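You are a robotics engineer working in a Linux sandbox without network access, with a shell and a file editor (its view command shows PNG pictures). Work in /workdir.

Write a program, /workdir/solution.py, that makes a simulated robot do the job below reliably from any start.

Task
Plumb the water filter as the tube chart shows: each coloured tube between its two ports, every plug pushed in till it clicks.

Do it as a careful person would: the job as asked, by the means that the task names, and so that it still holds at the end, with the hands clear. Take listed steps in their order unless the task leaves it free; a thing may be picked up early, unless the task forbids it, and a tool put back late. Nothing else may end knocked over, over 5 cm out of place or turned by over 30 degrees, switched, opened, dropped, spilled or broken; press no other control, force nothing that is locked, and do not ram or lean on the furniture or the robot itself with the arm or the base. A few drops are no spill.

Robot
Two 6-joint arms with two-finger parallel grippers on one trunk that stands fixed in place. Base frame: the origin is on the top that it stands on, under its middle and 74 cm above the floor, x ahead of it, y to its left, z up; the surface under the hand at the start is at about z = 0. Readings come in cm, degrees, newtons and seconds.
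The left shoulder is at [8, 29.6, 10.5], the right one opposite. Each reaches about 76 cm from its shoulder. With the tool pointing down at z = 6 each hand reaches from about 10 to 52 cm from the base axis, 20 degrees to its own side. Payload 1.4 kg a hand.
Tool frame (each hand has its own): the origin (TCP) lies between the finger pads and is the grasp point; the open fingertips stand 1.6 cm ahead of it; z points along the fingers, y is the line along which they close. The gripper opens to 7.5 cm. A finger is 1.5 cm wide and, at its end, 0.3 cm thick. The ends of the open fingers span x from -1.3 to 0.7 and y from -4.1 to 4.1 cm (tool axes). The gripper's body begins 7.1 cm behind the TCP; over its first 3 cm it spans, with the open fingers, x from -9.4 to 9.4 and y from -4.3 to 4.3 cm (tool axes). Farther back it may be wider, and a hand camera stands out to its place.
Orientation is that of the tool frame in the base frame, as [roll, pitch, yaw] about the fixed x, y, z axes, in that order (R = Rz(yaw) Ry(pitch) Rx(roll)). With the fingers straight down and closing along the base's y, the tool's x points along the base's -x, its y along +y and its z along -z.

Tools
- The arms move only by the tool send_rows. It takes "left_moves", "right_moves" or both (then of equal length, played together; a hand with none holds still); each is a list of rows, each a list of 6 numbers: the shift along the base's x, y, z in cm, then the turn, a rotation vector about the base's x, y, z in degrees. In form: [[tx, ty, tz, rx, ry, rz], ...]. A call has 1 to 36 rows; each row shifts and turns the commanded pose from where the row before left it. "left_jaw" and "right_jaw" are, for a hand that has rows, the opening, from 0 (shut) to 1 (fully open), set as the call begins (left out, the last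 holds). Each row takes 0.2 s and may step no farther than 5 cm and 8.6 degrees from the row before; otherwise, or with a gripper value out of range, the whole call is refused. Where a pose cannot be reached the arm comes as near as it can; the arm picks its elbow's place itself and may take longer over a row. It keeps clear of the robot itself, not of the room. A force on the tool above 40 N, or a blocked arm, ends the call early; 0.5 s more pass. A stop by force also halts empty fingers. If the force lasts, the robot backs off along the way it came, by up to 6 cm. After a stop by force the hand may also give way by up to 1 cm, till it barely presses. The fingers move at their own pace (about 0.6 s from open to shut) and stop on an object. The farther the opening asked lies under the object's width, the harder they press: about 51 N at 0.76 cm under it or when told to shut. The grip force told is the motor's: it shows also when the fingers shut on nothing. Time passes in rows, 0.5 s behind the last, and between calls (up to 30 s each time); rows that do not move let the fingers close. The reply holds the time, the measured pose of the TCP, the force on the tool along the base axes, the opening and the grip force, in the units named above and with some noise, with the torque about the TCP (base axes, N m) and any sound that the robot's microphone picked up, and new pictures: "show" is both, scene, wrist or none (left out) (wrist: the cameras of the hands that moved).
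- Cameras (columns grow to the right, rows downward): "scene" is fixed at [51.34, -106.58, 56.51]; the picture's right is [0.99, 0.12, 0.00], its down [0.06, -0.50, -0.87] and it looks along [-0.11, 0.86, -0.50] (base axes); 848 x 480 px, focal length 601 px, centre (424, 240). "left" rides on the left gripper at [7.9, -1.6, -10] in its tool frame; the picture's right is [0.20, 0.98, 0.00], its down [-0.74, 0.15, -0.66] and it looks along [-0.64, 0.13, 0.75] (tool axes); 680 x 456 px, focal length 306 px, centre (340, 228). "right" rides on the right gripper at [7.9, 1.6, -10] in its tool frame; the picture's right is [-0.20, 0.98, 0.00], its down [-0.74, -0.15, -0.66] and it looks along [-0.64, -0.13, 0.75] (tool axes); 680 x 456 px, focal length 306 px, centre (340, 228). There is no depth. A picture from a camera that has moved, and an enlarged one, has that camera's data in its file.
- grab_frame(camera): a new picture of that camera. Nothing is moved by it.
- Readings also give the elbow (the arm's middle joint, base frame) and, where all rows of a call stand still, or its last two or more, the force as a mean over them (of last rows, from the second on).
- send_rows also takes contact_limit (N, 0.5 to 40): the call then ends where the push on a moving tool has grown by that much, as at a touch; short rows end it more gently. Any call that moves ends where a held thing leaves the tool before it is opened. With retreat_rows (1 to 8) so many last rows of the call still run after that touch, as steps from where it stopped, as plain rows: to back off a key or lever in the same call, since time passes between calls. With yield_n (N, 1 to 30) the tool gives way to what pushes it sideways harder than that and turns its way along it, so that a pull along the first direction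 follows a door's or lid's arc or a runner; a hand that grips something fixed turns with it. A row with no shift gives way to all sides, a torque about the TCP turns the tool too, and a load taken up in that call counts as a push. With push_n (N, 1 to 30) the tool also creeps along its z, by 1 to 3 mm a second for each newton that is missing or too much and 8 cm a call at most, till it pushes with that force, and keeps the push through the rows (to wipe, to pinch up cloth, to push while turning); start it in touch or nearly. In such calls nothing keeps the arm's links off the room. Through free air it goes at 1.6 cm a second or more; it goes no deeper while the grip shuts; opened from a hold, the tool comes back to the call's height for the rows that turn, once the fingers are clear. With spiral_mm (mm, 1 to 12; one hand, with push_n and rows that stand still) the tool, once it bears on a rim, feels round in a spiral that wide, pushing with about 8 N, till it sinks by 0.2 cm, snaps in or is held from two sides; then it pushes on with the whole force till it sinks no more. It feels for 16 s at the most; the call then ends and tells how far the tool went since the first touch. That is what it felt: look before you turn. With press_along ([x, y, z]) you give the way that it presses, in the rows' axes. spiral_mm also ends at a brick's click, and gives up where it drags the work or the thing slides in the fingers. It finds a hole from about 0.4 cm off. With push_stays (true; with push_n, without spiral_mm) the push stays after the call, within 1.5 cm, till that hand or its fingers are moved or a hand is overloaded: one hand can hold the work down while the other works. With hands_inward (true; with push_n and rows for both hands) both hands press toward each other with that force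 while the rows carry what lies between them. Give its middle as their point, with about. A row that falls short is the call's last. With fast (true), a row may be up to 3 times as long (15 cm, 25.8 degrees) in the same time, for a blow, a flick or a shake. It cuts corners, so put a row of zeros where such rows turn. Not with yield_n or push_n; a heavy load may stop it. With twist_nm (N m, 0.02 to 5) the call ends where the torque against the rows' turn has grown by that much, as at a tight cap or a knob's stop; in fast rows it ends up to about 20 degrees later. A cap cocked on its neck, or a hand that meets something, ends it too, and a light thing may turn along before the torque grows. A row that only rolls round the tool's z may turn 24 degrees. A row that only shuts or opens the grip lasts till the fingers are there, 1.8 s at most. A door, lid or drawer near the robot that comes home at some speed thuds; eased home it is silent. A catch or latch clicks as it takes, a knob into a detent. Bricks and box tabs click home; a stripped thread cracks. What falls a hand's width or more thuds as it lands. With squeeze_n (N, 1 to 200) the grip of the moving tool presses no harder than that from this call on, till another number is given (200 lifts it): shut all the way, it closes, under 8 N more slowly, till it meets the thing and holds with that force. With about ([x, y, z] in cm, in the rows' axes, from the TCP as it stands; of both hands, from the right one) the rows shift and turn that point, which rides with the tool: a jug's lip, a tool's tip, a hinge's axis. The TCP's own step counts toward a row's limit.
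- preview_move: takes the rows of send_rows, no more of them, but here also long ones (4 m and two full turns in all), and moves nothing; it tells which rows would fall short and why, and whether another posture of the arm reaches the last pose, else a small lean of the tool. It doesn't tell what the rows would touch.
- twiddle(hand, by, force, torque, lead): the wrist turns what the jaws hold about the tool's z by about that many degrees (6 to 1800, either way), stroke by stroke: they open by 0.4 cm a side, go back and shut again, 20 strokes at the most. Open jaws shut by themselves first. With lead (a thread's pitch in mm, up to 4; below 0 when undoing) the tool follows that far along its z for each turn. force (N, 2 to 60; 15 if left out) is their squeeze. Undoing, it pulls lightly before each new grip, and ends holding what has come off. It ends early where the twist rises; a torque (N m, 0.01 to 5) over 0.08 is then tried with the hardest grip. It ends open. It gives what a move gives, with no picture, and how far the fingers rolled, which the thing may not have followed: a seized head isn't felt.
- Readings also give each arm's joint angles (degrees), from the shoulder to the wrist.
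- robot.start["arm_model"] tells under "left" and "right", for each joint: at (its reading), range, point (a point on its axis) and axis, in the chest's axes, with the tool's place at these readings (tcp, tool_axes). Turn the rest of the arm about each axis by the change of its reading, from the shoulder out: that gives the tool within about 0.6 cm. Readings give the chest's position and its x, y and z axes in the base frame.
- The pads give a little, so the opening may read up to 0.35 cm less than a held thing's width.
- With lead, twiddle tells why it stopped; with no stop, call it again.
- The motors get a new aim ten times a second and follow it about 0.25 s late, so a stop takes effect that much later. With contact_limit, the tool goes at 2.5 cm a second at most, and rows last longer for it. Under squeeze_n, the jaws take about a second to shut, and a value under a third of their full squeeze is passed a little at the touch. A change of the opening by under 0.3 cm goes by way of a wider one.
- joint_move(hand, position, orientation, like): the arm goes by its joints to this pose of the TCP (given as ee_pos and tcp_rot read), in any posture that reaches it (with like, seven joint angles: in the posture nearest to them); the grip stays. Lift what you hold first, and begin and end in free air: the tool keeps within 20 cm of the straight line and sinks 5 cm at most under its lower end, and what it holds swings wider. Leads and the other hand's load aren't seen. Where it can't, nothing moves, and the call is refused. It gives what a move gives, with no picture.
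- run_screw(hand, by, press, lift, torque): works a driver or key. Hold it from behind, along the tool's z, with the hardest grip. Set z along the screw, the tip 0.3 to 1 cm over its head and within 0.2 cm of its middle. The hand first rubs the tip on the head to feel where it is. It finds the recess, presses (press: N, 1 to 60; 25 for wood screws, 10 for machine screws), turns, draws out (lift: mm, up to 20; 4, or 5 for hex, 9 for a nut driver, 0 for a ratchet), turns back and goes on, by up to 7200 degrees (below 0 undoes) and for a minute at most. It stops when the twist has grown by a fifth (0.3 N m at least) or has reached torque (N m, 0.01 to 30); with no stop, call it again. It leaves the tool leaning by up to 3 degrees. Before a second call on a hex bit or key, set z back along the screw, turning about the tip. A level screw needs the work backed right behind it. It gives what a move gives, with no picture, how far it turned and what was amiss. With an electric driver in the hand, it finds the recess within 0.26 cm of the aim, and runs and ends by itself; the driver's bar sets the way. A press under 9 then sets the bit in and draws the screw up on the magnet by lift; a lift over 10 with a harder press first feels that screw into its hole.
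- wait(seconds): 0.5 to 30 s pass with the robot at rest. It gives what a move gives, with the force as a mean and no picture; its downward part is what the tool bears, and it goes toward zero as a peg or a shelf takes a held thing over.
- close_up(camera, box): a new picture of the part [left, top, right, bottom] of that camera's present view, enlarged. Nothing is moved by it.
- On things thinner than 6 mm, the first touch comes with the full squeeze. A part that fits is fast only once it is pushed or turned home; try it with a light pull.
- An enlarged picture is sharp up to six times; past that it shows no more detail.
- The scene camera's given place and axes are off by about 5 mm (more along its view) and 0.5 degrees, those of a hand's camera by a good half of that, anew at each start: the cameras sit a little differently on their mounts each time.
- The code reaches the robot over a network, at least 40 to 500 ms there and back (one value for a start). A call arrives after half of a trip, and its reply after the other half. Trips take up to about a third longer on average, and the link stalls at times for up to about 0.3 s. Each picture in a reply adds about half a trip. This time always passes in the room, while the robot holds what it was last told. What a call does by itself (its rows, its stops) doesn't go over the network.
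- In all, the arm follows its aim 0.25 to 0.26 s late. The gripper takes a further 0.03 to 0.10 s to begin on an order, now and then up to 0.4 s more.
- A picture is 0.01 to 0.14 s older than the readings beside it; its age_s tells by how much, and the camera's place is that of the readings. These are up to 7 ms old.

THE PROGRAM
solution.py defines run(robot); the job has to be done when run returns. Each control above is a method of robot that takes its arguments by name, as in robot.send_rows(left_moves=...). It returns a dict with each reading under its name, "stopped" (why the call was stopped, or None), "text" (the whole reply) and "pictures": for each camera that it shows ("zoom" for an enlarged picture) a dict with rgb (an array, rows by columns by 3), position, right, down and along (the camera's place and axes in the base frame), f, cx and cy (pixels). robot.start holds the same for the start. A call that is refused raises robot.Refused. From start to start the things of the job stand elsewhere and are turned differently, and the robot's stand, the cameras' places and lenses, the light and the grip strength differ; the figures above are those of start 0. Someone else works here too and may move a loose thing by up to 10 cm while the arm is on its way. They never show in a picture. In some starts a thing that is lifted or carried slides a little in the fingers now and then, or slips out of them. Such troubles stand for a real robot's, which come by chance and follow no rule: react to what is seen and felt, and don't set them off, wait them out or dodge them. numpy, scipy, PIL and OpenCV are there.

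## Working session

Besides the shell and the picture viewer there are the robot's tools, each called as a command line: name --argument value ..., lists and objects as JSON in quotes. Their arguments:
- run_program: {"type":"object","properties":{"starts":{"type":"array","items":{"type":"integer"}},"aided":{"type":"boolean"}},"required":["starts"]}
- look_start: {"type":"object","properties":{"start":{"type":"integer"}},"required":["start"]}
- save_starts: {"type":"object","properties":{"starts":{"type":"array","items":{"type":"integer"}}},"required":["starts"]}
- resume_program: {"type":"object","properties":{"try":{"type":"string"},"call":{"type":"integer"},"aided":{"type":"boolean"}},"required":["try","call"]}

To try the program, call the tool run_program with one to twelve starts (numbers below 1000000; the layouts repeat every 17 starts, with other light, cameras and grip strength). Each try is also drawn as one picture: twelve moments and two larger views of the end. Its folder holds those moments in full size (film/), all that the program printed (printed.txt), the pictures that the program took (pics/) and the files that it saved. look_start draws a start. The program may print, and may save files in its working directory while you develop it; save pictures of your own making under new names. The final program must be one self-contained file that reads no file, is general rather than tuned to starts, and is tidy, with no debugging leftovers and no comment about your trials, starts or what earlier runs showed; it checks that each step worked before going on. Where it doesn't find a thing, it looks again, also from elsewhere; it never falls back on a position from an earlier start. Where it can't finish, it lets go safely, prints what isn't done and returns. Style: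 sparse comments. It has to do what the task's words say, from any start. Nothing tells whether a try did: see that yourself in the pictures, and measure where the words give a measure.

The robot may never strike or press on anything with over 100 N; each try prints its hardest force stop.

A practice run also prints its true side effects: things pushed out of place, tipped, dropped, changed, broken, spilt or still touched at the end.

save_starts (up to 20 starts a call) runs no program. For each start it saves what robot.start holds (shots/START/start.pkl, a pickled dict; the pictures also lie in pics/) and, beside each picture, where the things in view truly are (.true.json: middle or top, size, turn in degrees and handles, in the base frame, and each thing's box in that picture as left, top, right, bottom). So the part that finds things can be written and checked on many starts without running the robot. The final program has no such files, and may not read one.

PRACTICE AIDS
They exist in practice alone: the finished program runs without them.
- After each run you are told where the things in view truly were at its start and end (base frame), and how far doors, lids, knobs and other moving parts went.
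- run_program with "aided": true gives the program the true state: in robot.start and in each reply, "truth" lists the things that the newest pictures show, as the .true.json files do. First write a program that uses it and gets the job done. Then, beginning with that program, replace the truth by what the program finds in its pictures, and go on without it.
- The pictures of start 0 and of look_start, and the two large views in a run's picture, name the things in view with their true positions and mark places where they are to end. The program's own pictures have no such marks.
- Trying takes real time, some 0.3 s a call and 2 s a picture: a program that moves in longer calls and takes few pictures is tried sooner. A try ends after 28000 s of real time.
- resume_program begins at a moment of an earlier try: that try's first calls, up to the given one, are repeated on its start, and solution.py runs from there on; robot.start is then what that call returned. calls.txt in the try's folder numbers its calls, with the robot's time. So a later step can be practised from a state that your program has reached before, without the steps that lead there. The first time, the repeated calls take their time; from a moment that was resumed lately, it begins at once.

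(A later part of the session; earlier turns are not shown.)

```bash
cd /workdir; ls; ls dev; wc -l parts/*.py; cat dev/plan.json; cat dev/build.py; cat dev/wrap.py
```

```text
__pycache__
dev
parts
pics
runs
shots
solution.py
start0
__pycache__
a1.py
a2.py
a3.py
build.py
c1.py
c2.py
c3.py
c4.py
c5.py
c6.py
c7.py
cal12.pkl
cals.pkl
core.py
e1.py
e10a.py
e12a.py
e12b.py
e2.py
e3.py
e4.py
e_ctx8a.py
e_ctx8b.py
e_ctx8c.py
ed.py
f1.py
f2.py
f3.py
fake.py
g1.py
g2.py
g3.py
g4.py
g5.py
g6.py
g7.py
g8.py
grip.pkl
h1.py
h10.py
h11.py
h2.py
h3.py
h4.py
h5.py
h6.py
h7.py
h8.py
h9.py
k1.py
k2.py
k3.pkl
k3.py
k4.py
k5.py
k6.py
kin.py
lg.sh
m1.py
m2.py
m3.py
m4.py
m5.py
mont.py
n0.py
n1.py
n2.py
near.py
ov.py
ov2.py
parts_v1
parts_v2
parts_v3
parts_v4
plan.json
pm.py
pv.py
r0.pkl
r0.py
r1.py
r2.py
r3.py
r4.pkl
r4.py
r5.py
rl.py
rows.py
s1.py
sg.sh
t1.py
t2.py
t3.py
t4.py
t5.py
truth.py
u1.py
u2.py
u3.py
u4.py
u5.py
u6.py
u7.py
vis0.py
viz.py
world.pkl
wrap.py
x1.py
x67.py
x_cam.py
x_fall.py
x_land.py
x_stand.py
xl.py
   197 parts/p1_geometry.py
   282 parts/p2_calibration.py
   219 parts/p3_room.py
   167 parts/p4_arm.py
   333 parts/p5_sight.py
   377 parts/p6_plan.py
   563 parts/p7_job.py
  2138 total
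{"83": {"order": ["green", "black"], "exec": "x_fall.py", "fall": -2.6}, "70": {"order": ["black"], "exec": "x_fall.py", "fall": -2.6}, "80": {"order": ["green", "black"], "exec": "x_fall.py", "fall": 3.2}, "74": {"order": ["black"], "exec": "x_fall.py", "fall": -2.6}, "75": {"order": ["blue", "black"], "exec": "x_fall.py", "fall": -2.8}, "71": {"order": ["blue", "black"], "exec": "x_fall.py", "fall": 2.8}}import glob,sys
def source(): return ''.join(open(f).read() for f in sorted(glob.glob('/workdir/parts/p*.py'))).rstrip()+'\n'
if __name__=='__main__':
    s=source()
    open('/workdir/dev/core.py','w').write(s)
    if len(sys.argv)>1:
        extra=''.join('\n\n'+open(f).read() for f in sys.argv[1:] if f!='final')
        open('/workdir/solution.py','w').write(s+extra)
# ---- development wrapper ----
import pickle, time, os, json, traceback, functools
np.set_printoptions(precision=2, suppress=True, linewidth=220)
LOG = open('log.txt', 'w', buffering=1)
class Rec:
    def __init__(s, rb, n=0): s.rb, s.start, s.n, s.Refused, s.t, s.truth, s.keep = rb, rb.start, n, rb.Refused, 0, None, []
    def __getattr__(s, name):
        def f(**k):
            s.n += 1; r = getattr(s.rb, name)(**k); s.t = r.get('time', s.t); s.truth = r.get('truth', s.truth) if r.get('pictures') else s.truth
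            extra = [l[:150] for l in r.get('text', '').split('\n') if not l.startswith(('left_', 'right_', 'chest', 'time', 'right joints', 'left joints', 'stops so far', 'stopped in'))]
            if name == 'send_rows':
                rows = k.get('right_moves', k.get('left_moves'))
                s.keep.append((s.n, k, {a: b for a, b in r.items() if a not in ('pictures', 'truth')}))
                if extra or r['stopped']: say('   !', (r['stopped'] or '')[:110], extra, 'F', r['right_wrist_force'], 'at', r['right_ee_pos'])
            return r
        return f
R = None; DEPTH = [0]; DATA = []
T0 = time.time(); LIMIT = dict(setbacks=9, time=1800)
class Abort(Exception): pass
def say(*a): print('%4d %4.0f' % (R.n, R.t), ' ' * DEPTH[0], *a, file=LOG)
def short(v):
    if isinstance(v, Tube): return v.colour
    if isinstance(v, (View, Room)): return '.'
    if isinstance(v, np.ndarray): return str(v[:3, 3] if v.shape == (4, 4) else v) if v.size <= 16 else 'arr%s' % (v.shape,)
    if isinstance(v, (list, tuple)): return '(' + ' '.join(short(k) for k in v[:6]) + ')'
    if isinstance(v, dict): return '{' + ' '.join('%s:%s' % (a, short(b)) for a, b in list(v.items())[:2]) + '}'
    if isinstance(v, (float, np.floating)): return '%.2f' % v
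    return str(v)[:20]
def spy(owner, name, args=True, after=None):
    f = getattr(owner, name) if isinstance(owner, type) else owner[name]
    @functools.wraps(f)
    def g(*a, **k):
        t = time.process_time()
        if args == 'pre': say('>', name, short(a[1:]))
        DEPTH[0] += 1
        try: r = f(*a, **k)
        except Setback as e: DEPTH[0] -= 1; say('x', name, e); raise
        DEPTH[0] -= 1
        t = time.process_time() - t
        if args != 'pre' or r is not None or after: say('<', name, short(a[1:]) if args is True else '', '=', short(r) if name != 'pick_options' else '', after(a, r) if after else '', '[%.1fs]' % t if t > .5 else '')
        return r
    setattr(owner, name, g) if isinstance(owner, type) else owner.__setitem__(name, g)
def true_plugs(colour):
    T = R.truth
    if T is None: return ''
    T = T['things'] if isinstance(T, dict) else T
    return ' '.join('%s y%.0f t%s' % (t['centre'], t['yaw'], t.get('tilt')) for t in T if t['name'] == colour + ' tube plug')
def keep_view(a, r):
    v = copy.copy(r); v.rgb = v.hidden = None; DATA.append(('view', R.n, v, JOB.cal.tool(r.q), r.hidden.any(), R.truth)); r.n = R.n
    return ''
def note(kind):
    def f(a, r):
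        shots = a[0] if isinstance(a[0], list) else [(a[0], None)]
        DATA.append((kind, R.n, [(getattr(v, 'n', None), v.camera) for v, _ in shots], CUR[0], [k for k in a[1:] if not isinstance(k, Room)], r, R.truth)); return true_plugs(CUR[0])
    return f
CUR = ['-']; SETBACKS = [0]; HOLE = [None]
def install():
    cv2.setNumThreads(1)
    G = globals()
    for n in ('find_free', 'find_raised', 'find_hanging', 'land', 'take', 'take_hanging', 'lay_down', 'seat', 'stand', 'raise_plug', 'let_go', 'inspect', 'lift'): spy(Job, n, 'pre')
    spy(Job, 'push_home', False, lambda a, r: np.mean(a[0].offsets, 0)); spy(Job, 'other_plug')
    def where(j):
        d = apply(j.arm.tool, j.tip()) - HOLE[0]; y = j.arm.tool[:3, 1]
        return 'f %.2f s %.2f F %s T %s w %s' % (d @ np.cross(UP, y), d @ y, j.arm.state.get('right_mean force'), j.arm.state['right_torque'], j.arm.gap)
    dp = Job.depth
    def depth(s):
        r = dp(s)
        if r > -0.55: say('< depth = %.2f' % r, where(s))
        return r
    Job.depth = depth
    def hole(a, r): HOLE[0] = r; return 'off %s' % (r - a[0].port(a[2]))
    spy(Job, 'sight_hole', True, hole); spy(Job, 'follow_filter', False, lambda a, r: a[0].cal.values[19:])
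    spy(Arm, 'settle', False, lambda a, r: 'err %s rot %s' % (apply(a[0].tool, a[2] if len(a) > 2 else [0, 0, 0]) - apply(a[1], a[2] if len(a) > 2 else [0, 0, 0]), turn_vector(a[0].tool[:3, :3] @ a[1][:3, :3].T)))
    spy(Arm, 'grip'); spy(Arm, 'travel', True, lambda a, r: 'err %s' % (a[0].posture() - a[1]))
    f = Arm.view
    def view(s, p): r = f(s, p); keep_view(None, r); return r
    Arm.view = view
    sg = G['second_grasp']
    def second(*a):
        r = sg(*a)
        if len(a[3]) == 3 or len(a) > 6: say('second_grasp', short(r))
        return r
    G['second_grasp'] = second
    for n in ('lying_plugs', 'raised_plugs', 'hanging_plug'): spy(G, n, False, note(n))
    spy(G, 'held_plug', False, lambda a, r: 'from %s th %.1f -> %.1f ' % (a[2][0], slant_of(a[2]), slant_of(r[0])) + note('held_plug')(a, r))
    spy(G, 'pick_options', False, lambda a, r: [(round(float(o[0]), 2), int(o[1]), int(o[3]), int(o[4]), int(o[5])) for o in r[:5]]); spy(G, 'lay_way', False) if 0 else None
    for n in ('first_ports', 'read_chart', 'plumbing_order'): spy(G, n, False)
    spy(G, 'calibrate', False, lambda a, r: a[0].values)
    ff = G['fit_plug']
    def fp(*a, **k):
        r = ff(*a, **k)
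        if len(a) == 5: say('confirm', short(r), 'from', short(a[1:3]), true_plugs(CUR[0])); note('confirm')(a, r)
        return r
    G['fit_plug'] = fp
    lg = Job.let_go
    def let_go(s, tube): SETBACKS[0] += 1; return lg(s, tube)
    Job.let_go = let_go
    st = Job.step
    def step(s, tube):
        CUR[0] = tube.colour; say('== step', tube.colour, tube.seated, 'cpu %.0f real %.0f' % (time.process_time(), time.time() - T0))
        if SETBACKS[0] >= LIMIT['setbacks'] or R.t > LIMIT['time']: raise Abort
        rb, state = s.arm.robot, s.arm.state; s.arm.robot = None
        pickle.dump(_plain(s, rb), open('state_%d.pkl' % R.n, 'wb')); s.arm.robot = rb
        st(s, tube)
    Job.step = step
def _plain(j, rb):
    return dict(white=j.white, offsets=j.offsets, tubes=[vars(t) for t in j.tubes], cal=vars(j.cal), room={k: v for k, v in vars(j.room).items() if k not in ('cal', 'robot')}, start={k: v for k, v in rb.start.items()})
_run = run; _Job = Job.__init__; JOB = None
def run(robot):
    global R
    resume = json.load(open('/workdir/dev/resume.json')).get(os.getcwd().split('start')[-1].split('_')[0]) if os.path.exists('/workdir/dev/resume.json') else None
    R = Rec(robot, resume['call'] if resume else 0); install()
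    def init(s, rb):
        global JOB
        JOB = s
        if not resume:
            _Job(s, rb); me = json.load(open('/workdir/dev/plan.json')).get(os.getcwd().split('start')[-1], {})
            if me.get('order'):
                sv = s.survey
                def survey(): sv(); s.tubes = [t for c in me['order'] for t in s.tubes if t.colour == c]
                s.survey = survey
            if me.get('exec'): s.plumb = lambda: exec(open('/workdir/dev/' + me['exec']).read(), dict(globals(), job=s))
            return
        S = pickle.load(open('/workdir/runs/%s/state_%d.pkl' % (resume['try'], resume['call']), 'rb')); now = rb.start; rb.start = S['start']; _Job(s, rb)
        s.arm.state = now if 'right_ee_pos' in now else rb.wait(seconds=.5)
        s.white = S['white']; s.offsets = S.get('offsets', s.offsets); vars(s.cal).update(S['cal']); vars(s.room).update(S['room']); s.room.plugged = {p for t in S['tubes'] for p in t['seated']}
        for d in S['tubes']: t = Tube(d['colour'], d['ports']); vars(t).update(d); t.plan = None; s.tubes.append(t)
        s.survey = lambda: None
        if resume.get('exec'): s.plumb = lambda: exec(open('/workdir/dev/' + resume['exec']).read(), dict(globals(), job=s))
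        if resume.get('only'): s.plumb = lambda: [s.step(t) for t in s.tubes if t.colour in resume['only'] for _ in range(resume.get('steps', 6)) if len(t.seated) < 2]
    Job.__init__ = init
    try: _run(R)
    except Abort: print('aborted')
    except Exception: traceback.print_exc(file=LOG); print(traceback.format_exc()[-600:])
    finally:
        for d in DATA:
            if d[0] == 'view': d[2].__class__ = type('V', (), {}); 
        pickle.dump(dict(data=[(d[0], d[1], vars(d[2]), *d[3:]) if d[0] == 'view' else d for d in DATA], rows=R.keep, white=JOB.white, values=JOB.cal.values), open('data.pkl', 'wb'))
        import resource; print('time %.0f calls %d cpu %.0f real %.0f mem %d' % (R.t, R.n, time.process_time(), time.time() - T0, resource.getrusage(0).ru_maxrss / 1000))
```

```bash
cd /workdir; cat parts/p1_geometry.py parts/p2_calibration.py
```

```text
"""Plumbs the water filter as its tube chart shows.

The right arm calibrates itself on the filter's ports. For each tube it then picks one plug
at a slant (turning the tube on the table first if need be), pushes it into its port, and
takes the other plug, which hangs beside it, to the second port. Units: cm, degrees, newtons.
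"""
import copy

import cv2
import numpy as np
from scipy import ndimage
from scipy.optimize import least_squares
from scipy.sparse.csgraph import dijkstra
from scipy.spatial import ConvexHull
from scipy.spatial.transform import Rotation

UP = np.array([0., 0., 1.])

# The arms
SHOULDER = {'left': np.array([6., 30., 10.5]), 'right': np.array([6., -30., 10.5])}
UPPER, FORE, FORE_ANGLE = 26.4, np.hypot(24.5, 6.0), np.degrees(np.arctan2(6.0, 24.5))
WRIST, TOOL_X, TOOL_Z = 7.4, 4.4, 16.63
Q_LOW = np.array([-140., -70, 24, -88, 2, -118])
Q_HIGH = np.array([140., 118, 175, 88, 178, 118])
STIFFNESS = np.array([80., 80, 80, 10, 10, 10])  # N m per radian
JAW = 7.5
PARKED = np.array([-5., -22, 88, 85, 90, 0])

# The filter, in its own frame: origin under its middle, x away from the labels' reader
PORT_TOP = 6.1
PORTS = {
    'FEED': (-5.02, 17.73), 'SEDIMENT OUT': (-8.5, 11.16), 'CARBON OUT': (-8.5, 4.16),
    'PUMP OUT': (-8.5, -2.84), 'WASTE': (-8.5, -8.93), 'PURE': (-8.5, -12.73),
    'TAP': (-3.5, -17.43), 'DRAIN': (8.5, -17.43), 'MEMBRANE IN': (8.5, -10.83),
    'PUMP IN': (8.5, -2.84), 'CARBON IN': (8.5, 4.16), 'SEDIMENT IN': (8.5, 11.16)}
PORT_NAMES = list(PORTS)
PORT_XYZ = np.array([(*PORTS[name], PORT_TOP) for name in PORT_NAMES])
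BOARD_HALF = np.array([12.5, 20.5, 0.5])
CARTRIDGES = np.array([11.16, 4.16, -2.84, -10.83])
CARTRIDGE_HEIGHT, CARTRIDGE_RADIUS, CARTRIDGE_HALF, PORT_RADIUS = 3.3, 2.5, 6.5, 1.05

# A plug is given by the middle of its body and its axis toward the stem
PLUG_RADIUS, PLUG_FRONT, PLUG_TIP, PLUG_REAR = 0.75, 1.15, 2.65, -1.95
TUBE_RADIUS, U_WIDTH = 0.32, 5.2
BESIDE, ON_CREST, LOW = 4.3, 8.5, 7.5  # where the free plug of a half plugged tube rests: aside, and heights

# The chart, in its own frame: origin under the middle of its lower edge
CHART_HALF, CHART_HEIGHT, CHART_LEAN = 21.2, 30.2, 29.0


def unit(v):
    v = np.asarray(v, float)
    return v / np.maximum(np.linalg.norm(v, axis=-1, keepdims=True), 1e-12)


def norm(v):
    return np.linalg.norm(v, axis=-1)


def heading(degrees):
    a = np.radians(degrees)
    return np.stack([np.cos(a), np.sin(a), np.zeros_like(a)], -1)


def azimuth(v):
    return np.degrees(np.arctan2(v[..., 1], v[..., 0]))


def angle(a, b):
    return np.degrees(np.arccos(np.clip((unit(a) * unit(b)).sum(-1), -1, 1)))


def wrap(degrees):
    return (degrees + 180) % 360 - 180


def turn(v):
    """Rotation matrices for rotation vectors."""
    v = np.asarray(v, float)
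    return Rotation.from_rotvec(np.radians(v.reshape(-1, 3))).as_matrix().reshape(v.shape + (3,))


def turn_vector(R):
    return np.degrees(Rotation.from_matrix(R).as_rotvec())


def turn_onto(a, b):
    return turn(unit(np.cross(a, b)) * angle(a, b)[..., None])


def pose(R, p):
    R, p = np.asarray(R, float), np.asarray(p, float)
    T = np.zeros(np.broadcast_shapes(R.shape[:-2], p.shape[:-1]) + (4, 4))
    T[..., :3, :3], T[..., :3, 3], T[..., 3, 3] = R, p, 1
    return T


def nudge(v):
    return pose(turn(v[3:]), v[:3])


def flat_pose(x, y, yaw):
    return pose(turn([0, 0, yaw]), [x, y, 0])


def shifted(T, d):
    return pose(T[..., :3, :3], T[..., :3, 3] + d)


def inverse(T):
    R = np.swapaxes(T[..., :3, :3], -1, -2)
    return pose(R, -(R @ T[..., :3, 3:])[..., 0])


def apply(T, points):
    """Points (k, 3) or one point, moved by one pose or by each of many."""
    points = np.asarray(points, float)
    moved = points @ np.swapaxes(T[..., :3, :3], -1, -2)
    return moved + (T[..., None, :3, 3] if T.ndim > 2 and points.ndim > 1 else T[..., :3, 3])


def grid(*axes):
    return [g.ravel() for g in np.meshgrid(*axes, indexing='ij')]


def in_parts(function, values, size=250):
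    return np.concatenate([function(part) for part in np.array_split(values, 1 + len(values) // size)])


def links(hand, q):
    """Shoulder, elbow, forearm root, wrist and wrist centre, and the tool's pose."""
    q = np.radians(np.asarray(q, float))
    out = heading(np.degrees(q[..., 0]))
    side = np.cross(UP, out)

    def ray(a):
        return np.sin(a)[..., None] * out + np.cos(a)[..., None] * UP

    bend, pitch = q[..., 1] + q[..., 2], q[..., 1] + q[..., 2] + q[..., 3]
    shoulder = SHOULDER[hand] + 2 * out
    elbow = shoulder + UPPER * ray(q[..., 1])
    root = elbow + 6 * ray(bend - np.pi / 2)
    wrist = root + 24.5 * ray(bend)
    centre = wrist + WRIST * ray(pitch)
    s, c = np.sin(q[..., 4:5]), np.cos(q[..., 4:5])
    z = s * ray(pitch) + c * side
    x = np.cos(q[..., 5:6]) * ray(pitch + np.pi / 2) + np.sin(q[..., 5:6]) * (s * side - c * ray(pitch))
    T = pose(np.stack([x, np.cross(z, x), z], -1), centre + TOOL_X * x + TOOL_Z * z)
    return (shoulder, elbow, root, wrist, centre, ray(pitch - np.pi / 2)), T


def forward(hand, q):
    return links(hand, q)[1]


def joints(hand, T):
    """Joint angles (elbow up, signs as on the right arm) for tool poses; nan where out of reach."""
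    x, z = T[..., :3, 0], T[..., :3, 2]
    w = T[..., :3, 3] - TOOL_X * x - TOOL_Z * z - SHOULDER[hand]
    q1 = np.arctan2(w[..., 1], w[..., 0])
    c, s = np.cos(q1), np.sin(q1)
    z_out, z_side = c * z[..., 0] + s * z[..., 1], c * z[..., 1] - s * z[..., 0]
    x_out, x_side = c * x[..., 0] + s * x[..., 1], c * x[..., 1] - s * x[..., 0]
    pitch = np.arctan2(z_out, z[..., 2]) % (2 * np.pi)
    lean = np.arcsin(np.clip(z_side, -1, 1))
    along = np.sin(pitch) * x_out + np.cos(pitch) * x[..., 2]
    roll = np.arctan2(x_side * np.cos(lean) - along * np.sin(lean),
                      np.cos(pitch) * x_out - np.sin(pitch) * x[..., 2])
    r = np.hypot(w[..., 0], w[..., 1]) - 2 - WRIST * np.sin(pitch)
    h = w[..., 2] - WRIST * np.cos(pitch)
    with np.errstate(invalid='ignore'):
        bend = np.arccos((r * r + h * h - UPPER ** 2 - FORE ** 2) / (2 * UPPER * FORE))
    q2 = np.arctan2(r, h) - np.arctan2(FORE * np.sin(bend), UPPER + FORE * np.cos(bend))
    q3 = bend + np.radians(FORE_ANGLE)
    return np.degrees(np.stack([q1, q2, q3, pitch - q2 - q3, np.pi / 2 - lean, roll], -1))


def sprung(q, point, wrench):
    """The right arm's aims at which its joints' springs bear a force and a torque (N cm) at a point of the tool."""
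    here, moved = forward('right', q)[..., None, :, :], forward('right', q[..., None, :] + 0.01 * np.eye(6))
    twist = moved[..., :3, :3] @ np.swapaxes(here[..., :3, :3], -1, -2)
    motion = np.concatenate([apply(moved, point) - apply(here, point), twist[..., [2, 0, 1], [1, 2, 0]]], -1)
    return q - np.degrees(motion @ wrench / np.radians(1) / STIFFNESS)


def joint_room(q):
    return np.nan_to_num(np.minimum(q - Q_LOW, Q_HIGH - q), nan=-99).min(-1)


def tool_axes(axis, closing, theta):
    """The tool's axes when a plug along `axis` lies theta degrees from its z toward its x."""
    y = unit(closing - (closing * axis).sum(-1, keepdims=True) * axis)
    t = np.radians(theta)[..., None]
    z = np.cos(t) * axis - np.sin(t) * np.cross(y, axis)
    return np.stack([np.cross(y, z), np.broadcast_to(y, z.shape), z], -1)


class View:
    """A picture, with the pose of its camera."""

    def __init__(self, picture, camera, q=None, gap=None):
        self.rgb = picture['rgb']
        self.f, self.centre = picture['f'], np.array([picture['cx'], picture['cy']])
        self.size = np.array(self.rgb.shape[1::-1])
        self.camera, self.q, self.gap = camera, q, gap
        self.hidden = np.zeros(self.rgb.shape[:2], np.uint8)
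        self.depth = None  # how far off the known things are that each pixel shows

    def project(self, points, camera=None):
        local = apply(inverse(self.camera if camera is None else camera), points)
        return self.centre + self.f * local[..., :2] / np.maximum(local[..., 2:], 1e-2)

    def ray(self, uv):
        d = (np.asarray(uv, float) - self.centre) / self.f
        return unit(np.concatenate([d, np.ones_like(d[..., :1])], -1) @ self.camera[:3, :3].T)

    def sample(self, image, uv, outside=np.nan):
        """Values of an image of this view at the pixels uv (rows, columns, 2)."""
        uv = np.clip(uv, -1e4, 1e4).astype(np.float32) - 0.5
        return cv2.remap(image, uv[..., 0], uv[..., 1], cv2.INTER_LINEAR, borderValue=(outside,) * 4)

    def sample_at(self, image, points):
        """The like at points in space; nan where they lie behind a known thing."""
        uv = self.project(points)
        values = self.sample(image, uv)
        if self.depth is not None:
            values[self.sample(self.depth, uv, 999) < norm(points - self.camera[:3, 3])] = np.nan
        return values

    def sees(self, points):
        uv = np.floor(np.clip(self.project(points), -1e4, 1e4)).astype(int)
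        inside = ((uv >= 1) & (uv < self.size - 1)).all(-1)
        uv = np.clip(uv, 0, self.size - 1)
        return inside & (self.hidden[uv[..., 1], uv[..., 0]] == 0)

    def hide(self, points, pad=0):
        """Marks the convex hull of these points as out of sight."""
        local = apply(inverse(self.camera), points)
        if (local[:, 2] > 1).sum() > 2:
            hull = cv2.convexHull(np.clip(self.project(points[local[:, 2] > 1]), -2e4, 2e4).astype(np.int32))
            cv2.fillConvexPoly(self.hidden, hull, 1)
            if pad >= 1:
                cv2.polylines(self.hidden, [hull], True, 1, int(2 * pad))

    def on_level(self, uv, height):
        ray, eye = self.ray(uv), self.camera[:3, 3]
        return eye + ray * (height - eye[2]) / ray[..., 2:]

    def pixels(self):
        """The picture in floats, nan where it is hidden."""
        image = self.rgb.astype(np.float32)
        image[self.hidden > 0] = np.nan
        return image


def disc(inner, outer, step):
    n = int(1 / step) + 1
    r = np.hypot(*np.mgrid[-n:n + 1, -n:n + 1]) * step
    k = np.clip((outer - r) / step + 0.5, 0, 1) * (np.clip((r - inner) / step + 0.5, 0, 1) if inner else 1)
    return (k / k.sum()).astype(np.float32)


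def port_likeness(grey, step):
    """How much each place of a top view looks like a dark hole in an even collar; and the contrast."""
    known, grey = np.isfinite(grey).astype(np.float32), np.nan_to_num(grey)

    def stats(kernel):
        mean = cv2.filter2D(grey, -1, kernel)
        return mean, np.sqrt(np.maximum(cv2.filter2D(grey * grey, -1, kernel) - mean ** 2, 0))

    collar, collar_spread = stats(disc(0.42, 0.8, step))
    contrast = collar - cv2.filter2D(grey, -1, disc(0, 0.3, step))
    score = contrast / (collar_spread + 0.5 * stats(disc(0, 0.22, step))[1] + 0.06 * collar + 1)
    return score * (cv2.filter2D(known, -1, disc(0, 0.8, step)) > 0.999), contrast


def port_candidates(view, frame, half):
    step = 0.08
    x, y = np.meshgrid(np.arange(-half[0], half[0], step), np.arange(-half[1], half[1], step), indexing='ij')
    points = apply(frame, np.stack([x, y, np.full_like(x, PORT_TOP)], -1))
    score = port_likeness(view.sample(view.pixels().mean(2), view.project(points)), step)[0]
    peaks = np.argwhere((score == cv2.dilate(score, np.ones((13, 13)))) & (score > 1.0))
    peaks = peaks[np.argsort(-score[tuple(peaks.T)])[:24]]
    return points[tuple(peaks.T)], score[tuple(peaks.T)]


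def locate_ports(view, ports, reach):
    """Indices and pixels of the ports that are seen within `reach` of where they should be."""
    step, grey = 0.025, view.pixels().mean(2)
    m = int(reach / step)
    n = m + 42
    x, y = np.mgrid[-n:n + 1, -n:n + 1] * step
    found, pixels = [], []
    for i in np.flatnonzero(view.sees(ports)):
        if angle(view.camera[:3, 3] - ports[i], UP) > 62:
            continue
        patch = view.sample(grey, view.project(ports[i] + np.stack([x, y, 0 * x], -1)))
        score, contrast = (a[n - m:n + m + 1, n - m:n + m + 1] for a in port_likeness(patch, step))
        if score.max() < 1.2:
            continue
        a, b = np.unravel_index((contrast * (score > 0.6 * score.max())).argmax(), score.shape)
        if 0 < a < 2 * m and 0 < b < 2 * m:
            offset = [peak_offset(contrast[a - 1:a + 2, b]) + a - m, peak_offset(contrast[a, b - 1:b + 2]) + b - m, 0]
            found.append(i)
            pixels.append(view.project(ports[i] + step * np.array(offset)))
    return np.array(found, int), np.array(pixels).reshape(-1, 2)


def peak_offset(three):
    a, b, c = three
    return np.clip(0.5 * (a - c) / np.minimum(a - 2 * b + c, -1e-9), -1, 1)


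def resect(view, points, pixels, shift, tilt):
    """The camera pose that shows points at pixels, near the view's own; and each point's error."""
    weight = 0.2 / np.repeat([shift, tilt], 3)

    def errors(v):
        return np.r_[(view.project(points, view.camera @ nudge(v)) - pixels).ravel() * 306 / view.f, v * weight]

    fit = least_squares(errors, np.zeros(6), loss='soft_l1', f_scale=0.5)
    return view.camera @ nudge(fit.x), norm(fit.fun[:-6].reshape(-1, 2))


def find_board(view, near=None):
    """The filter's pose as this view shows it, with the ports seen and their pixels; or None."""
    frame, half = (flat_pose(38, -22, 0), (34, 40)) if near is None else (near, (24, 32))
    points, score = port_candidates(view, frame, half)
    if len(points) < 4:
        return None
    seen, model = points[:, 0] + 1j * points[:, 1], PORT_XYZ[:, 0] + 1j * PORT_XYZ[:, 1]
    a, b, i, j = grid(*map(np.arange, (len(seen), len(seen), 12, 12)))
    a, b, i, j = (k[(a < b) & (i != j) & (b < 12)] for k in (a, b, i, j))
    scale = (seen[a] - seen[b]) / (model[i] - model[j])
    keep = (abs(abs(scale) - 1) < 0.15) & (scale.real > 0) & (abs(model[i] - model[j]) > 6)
    scale, origin = scale[keep], (seen[a] - scale * model[i])[keep]
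    miss = abs((origin[:, None] + scale[:, None] * model)[:, :, None] - seen)
    votes = (np.clip(1 - miss / 1.5, 0, 1) * np.minimum(score, 2.5)).max(2).sum(1)
    best, read = None, view.camera
    for k in np.argsort(-votes)[:40:4]:
        board = flat_pose(origin[k].real, origin[k].imag, np.degrees(np.angle(scale[k])))
        ports, matched = apply(board, PORT_XYZ), miss[k].min(1) < 1.3
        if matched.sum() < 4:
            continue
        view.camera = resect(view, ports[matched], view.project(points[miss[k].argmin(1)[matched]]), 2, 5)[0]
        found, pixels = locate_ports(view, ports, 0.3)
        if len(found) >= 4:
            error = resect(view, ports[found], pixels, 2, 5)[1]
            good = error < 0.6
            if best is None or good.sum() > len(best[1]):
                best = board, found[good], pixels[good]
        view.camera = read
    return best


def match_board(view, board, empty, reach):
    """The filter's pose, near a guess, that fits the empty ports in a view; and how many of them agree."""
    found, pixels = locate_ports(view, apply(board, PORT_XYZ[empty]), reach)
    if not len(found):
        return board, 0
    seen = view.on_level(pixels, PORT_TOP)

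    def errors(v):
        return np.r_[(apply(board @ flat_pose(*v), PORT_XYZ[empty[found]]) - seen).ravel(), 0.02 * v[2]]

    fit = least_squares(errors, np.zeros(3), loss='soft_l1', f_scale=0.1)
    return board @ flat_pose(*fit.x), (norm(fit.fun[:-1].reshape(-1, 3)) < 0.25).sum()


class Calibration:
    """Where one arm's tool and camera truly are for a reading, and where the filter is.

    The unknowns: the tilt and height of the arm's foot, the joints' offsets, the camera's
    mount, the joints' sag under the arm's weight, and the filter's place on the table.
    """
    SPREAD = np.r_[0.8, 0.8, 0.3, [0.8] * 3, [2.5] * 3, [0.35] * 3, [0.3] * 3, 0.06, 0.1, 0.5, 0.5, 30, 30, 30]
    USUAL = np.r_[np.zeros(15), 0.03, 0.08, 0.4, 0.4, 0, 0, 0]
    SHAKE = np.repeat([0.06, 0.15], 3)

    def __init__(self, hand, mount):
        self.hand, self.given_mount = hand, mount
        self.values, self.sightings = self.USUAL.copy(), []

    @property
    def board(self):
        return flat_pose(*self.values[19:])

    @board.setter
    def board(self, T):
        self.values[19:] = T[0, 3], T[1, 3], azimuth(T[:3, 0])

    @property
    def mount(self):
        return self.given_mount @ nudge(self.values[9:15])

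    def foot(self, v):
        R = turn([v[0], v[1], 0])
        return pose(R, SHOULDER[self.hand] - R @ SHOULDER[self.hand] + v[2] * UP)

    def bias(self, q, v):
        (shoulder, elbow, _, wrist, centre, outward), T = links(self.hand, q)
        side = np.cross(UP, heading(q[..., 0]))
        hand = centre + 5 * T[..., :3, 2]

        def lever(point, pivot, axis):
            return -0.1 * (np.cross(point - pivot, UP) * axis).sum(-1)

        load = np.stack([1.7 * lever(elbow, shoulder, side) + lever(wrist, shoulder, side) + 1.2 * lever(hand, shoulder, side),
                         lever(wrist, elbow, side) + 1.2 * lever(hand, elbow, side),
                         1.2 * lever(hand, wrist, side), 1.2 * lever(hand, centre, -outward)], -1)
        none = np.zeros_like(load[..., :1])
        return v[3:9] + np.concatenate([none, load * v[15:19], none], -1)

    def tool(self, q, v=None):
        v = self.values if v is None else v
        return self.foot(v) @ forward(self.hand, q + self.bias(q, v))

    def reading(self, T):
        """The joint readings at which the tool truly has the pose T."""
        q = joints(self.hand, inverse(self.foot(self.values)) @ T)
        return q - self.bias(q, self.values)

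    def note(self, view, found, pixels):
        ports = apply(self.board, PORT_XYZ[found])
        here = view.project(ports)
        J = np.stack([(view.project(ports, view.camera @ nudge(d)) - here).ravel() for d in np.diag(self.SHAKE)], 1)
        noise = 0.15 * np.sqrt(view.f / 306)
        whiten = np.linalg.inv(np.linalg.cholesky(J @ J.T + noise ** 2 * np.eye(len(J))))
        self.sightings.append((view.q, PORT_XYZ[found], (pixels - view.centre) / view.f, whiten * view.f))

    def fit(self):
        q = np.array([s[0] for s in self.sightings])

        def errors(v):
            seen_from = inverse(self.tool(q, v) @ self.given_mount @ nudge(v[9:15])) @ flat_pose(*v[19:])
            out = [((v - self.USUAL) / self.SPREAD)[:19]]
            for T, (_, ports, slopes, whiten) in zip(seen_from, self.sightings):
                local = apply(T, ports)
                out.append(whiten @ (local[:, :2] / local[:, 2:] - slopes).ravel())
            return np.concatenate(out)

        self.values = least_squares(errors, self.values, loss='soft_l1', f_scale=3, x_scale=self.SPREAD,
                                    max_nfev=40).x


def calibrate(cal, views):
    """Fits a calibration to the ports in the first views; tells whether enough of them were seen."""
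    boards = sorted(((find_board(view), view) for view in views), key=lambda item: -len(item[0][1]) if item[0] else 0)
    if not boards[0][0] or len(boards[0][0][1]) < 6:
        return False
    board, cal.sightings = boards[0][0][0], []
    cal.board = board
    for seen, view in boards:
        if seen and len(seen[1]) >= 5 and norm(seen[0][:3, 3] - board[:3, 3]) < 6:
            cal.note(view, *seen[1:])
    for reach in (0.8, 0.4, None):
        cal.fit()
        for view in views:
            view.camera = cal.tool(view.q) @ cal.mount
        if reach:
            sightings = [(view, *locate_ports(view, apply(cal.board, PORT_XYZ), reach)) for view in views]
            sightings = [sighting for sighting in sightings if len(sighting[1]) >= 2]
            if len(sightings) < 4:
                return False
            cal.sightings = []
            for sighting in sightings:
                cal.note(*sighting)
    return True


def reading_pose(reply, hand):
    return pose(Rotation.from_euler('xyz', reply[hand + '_tcp_rot'], degrees=True).as_matrix(), reply[hand + '_ee_pos'])


def camera_pose(picture):
    axes = np.stack([picture['right'], picture['down'], picture['along']], 1)
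    return pose(Rotation.from_matrix(axes).as_matrix(), picture['position'])
```

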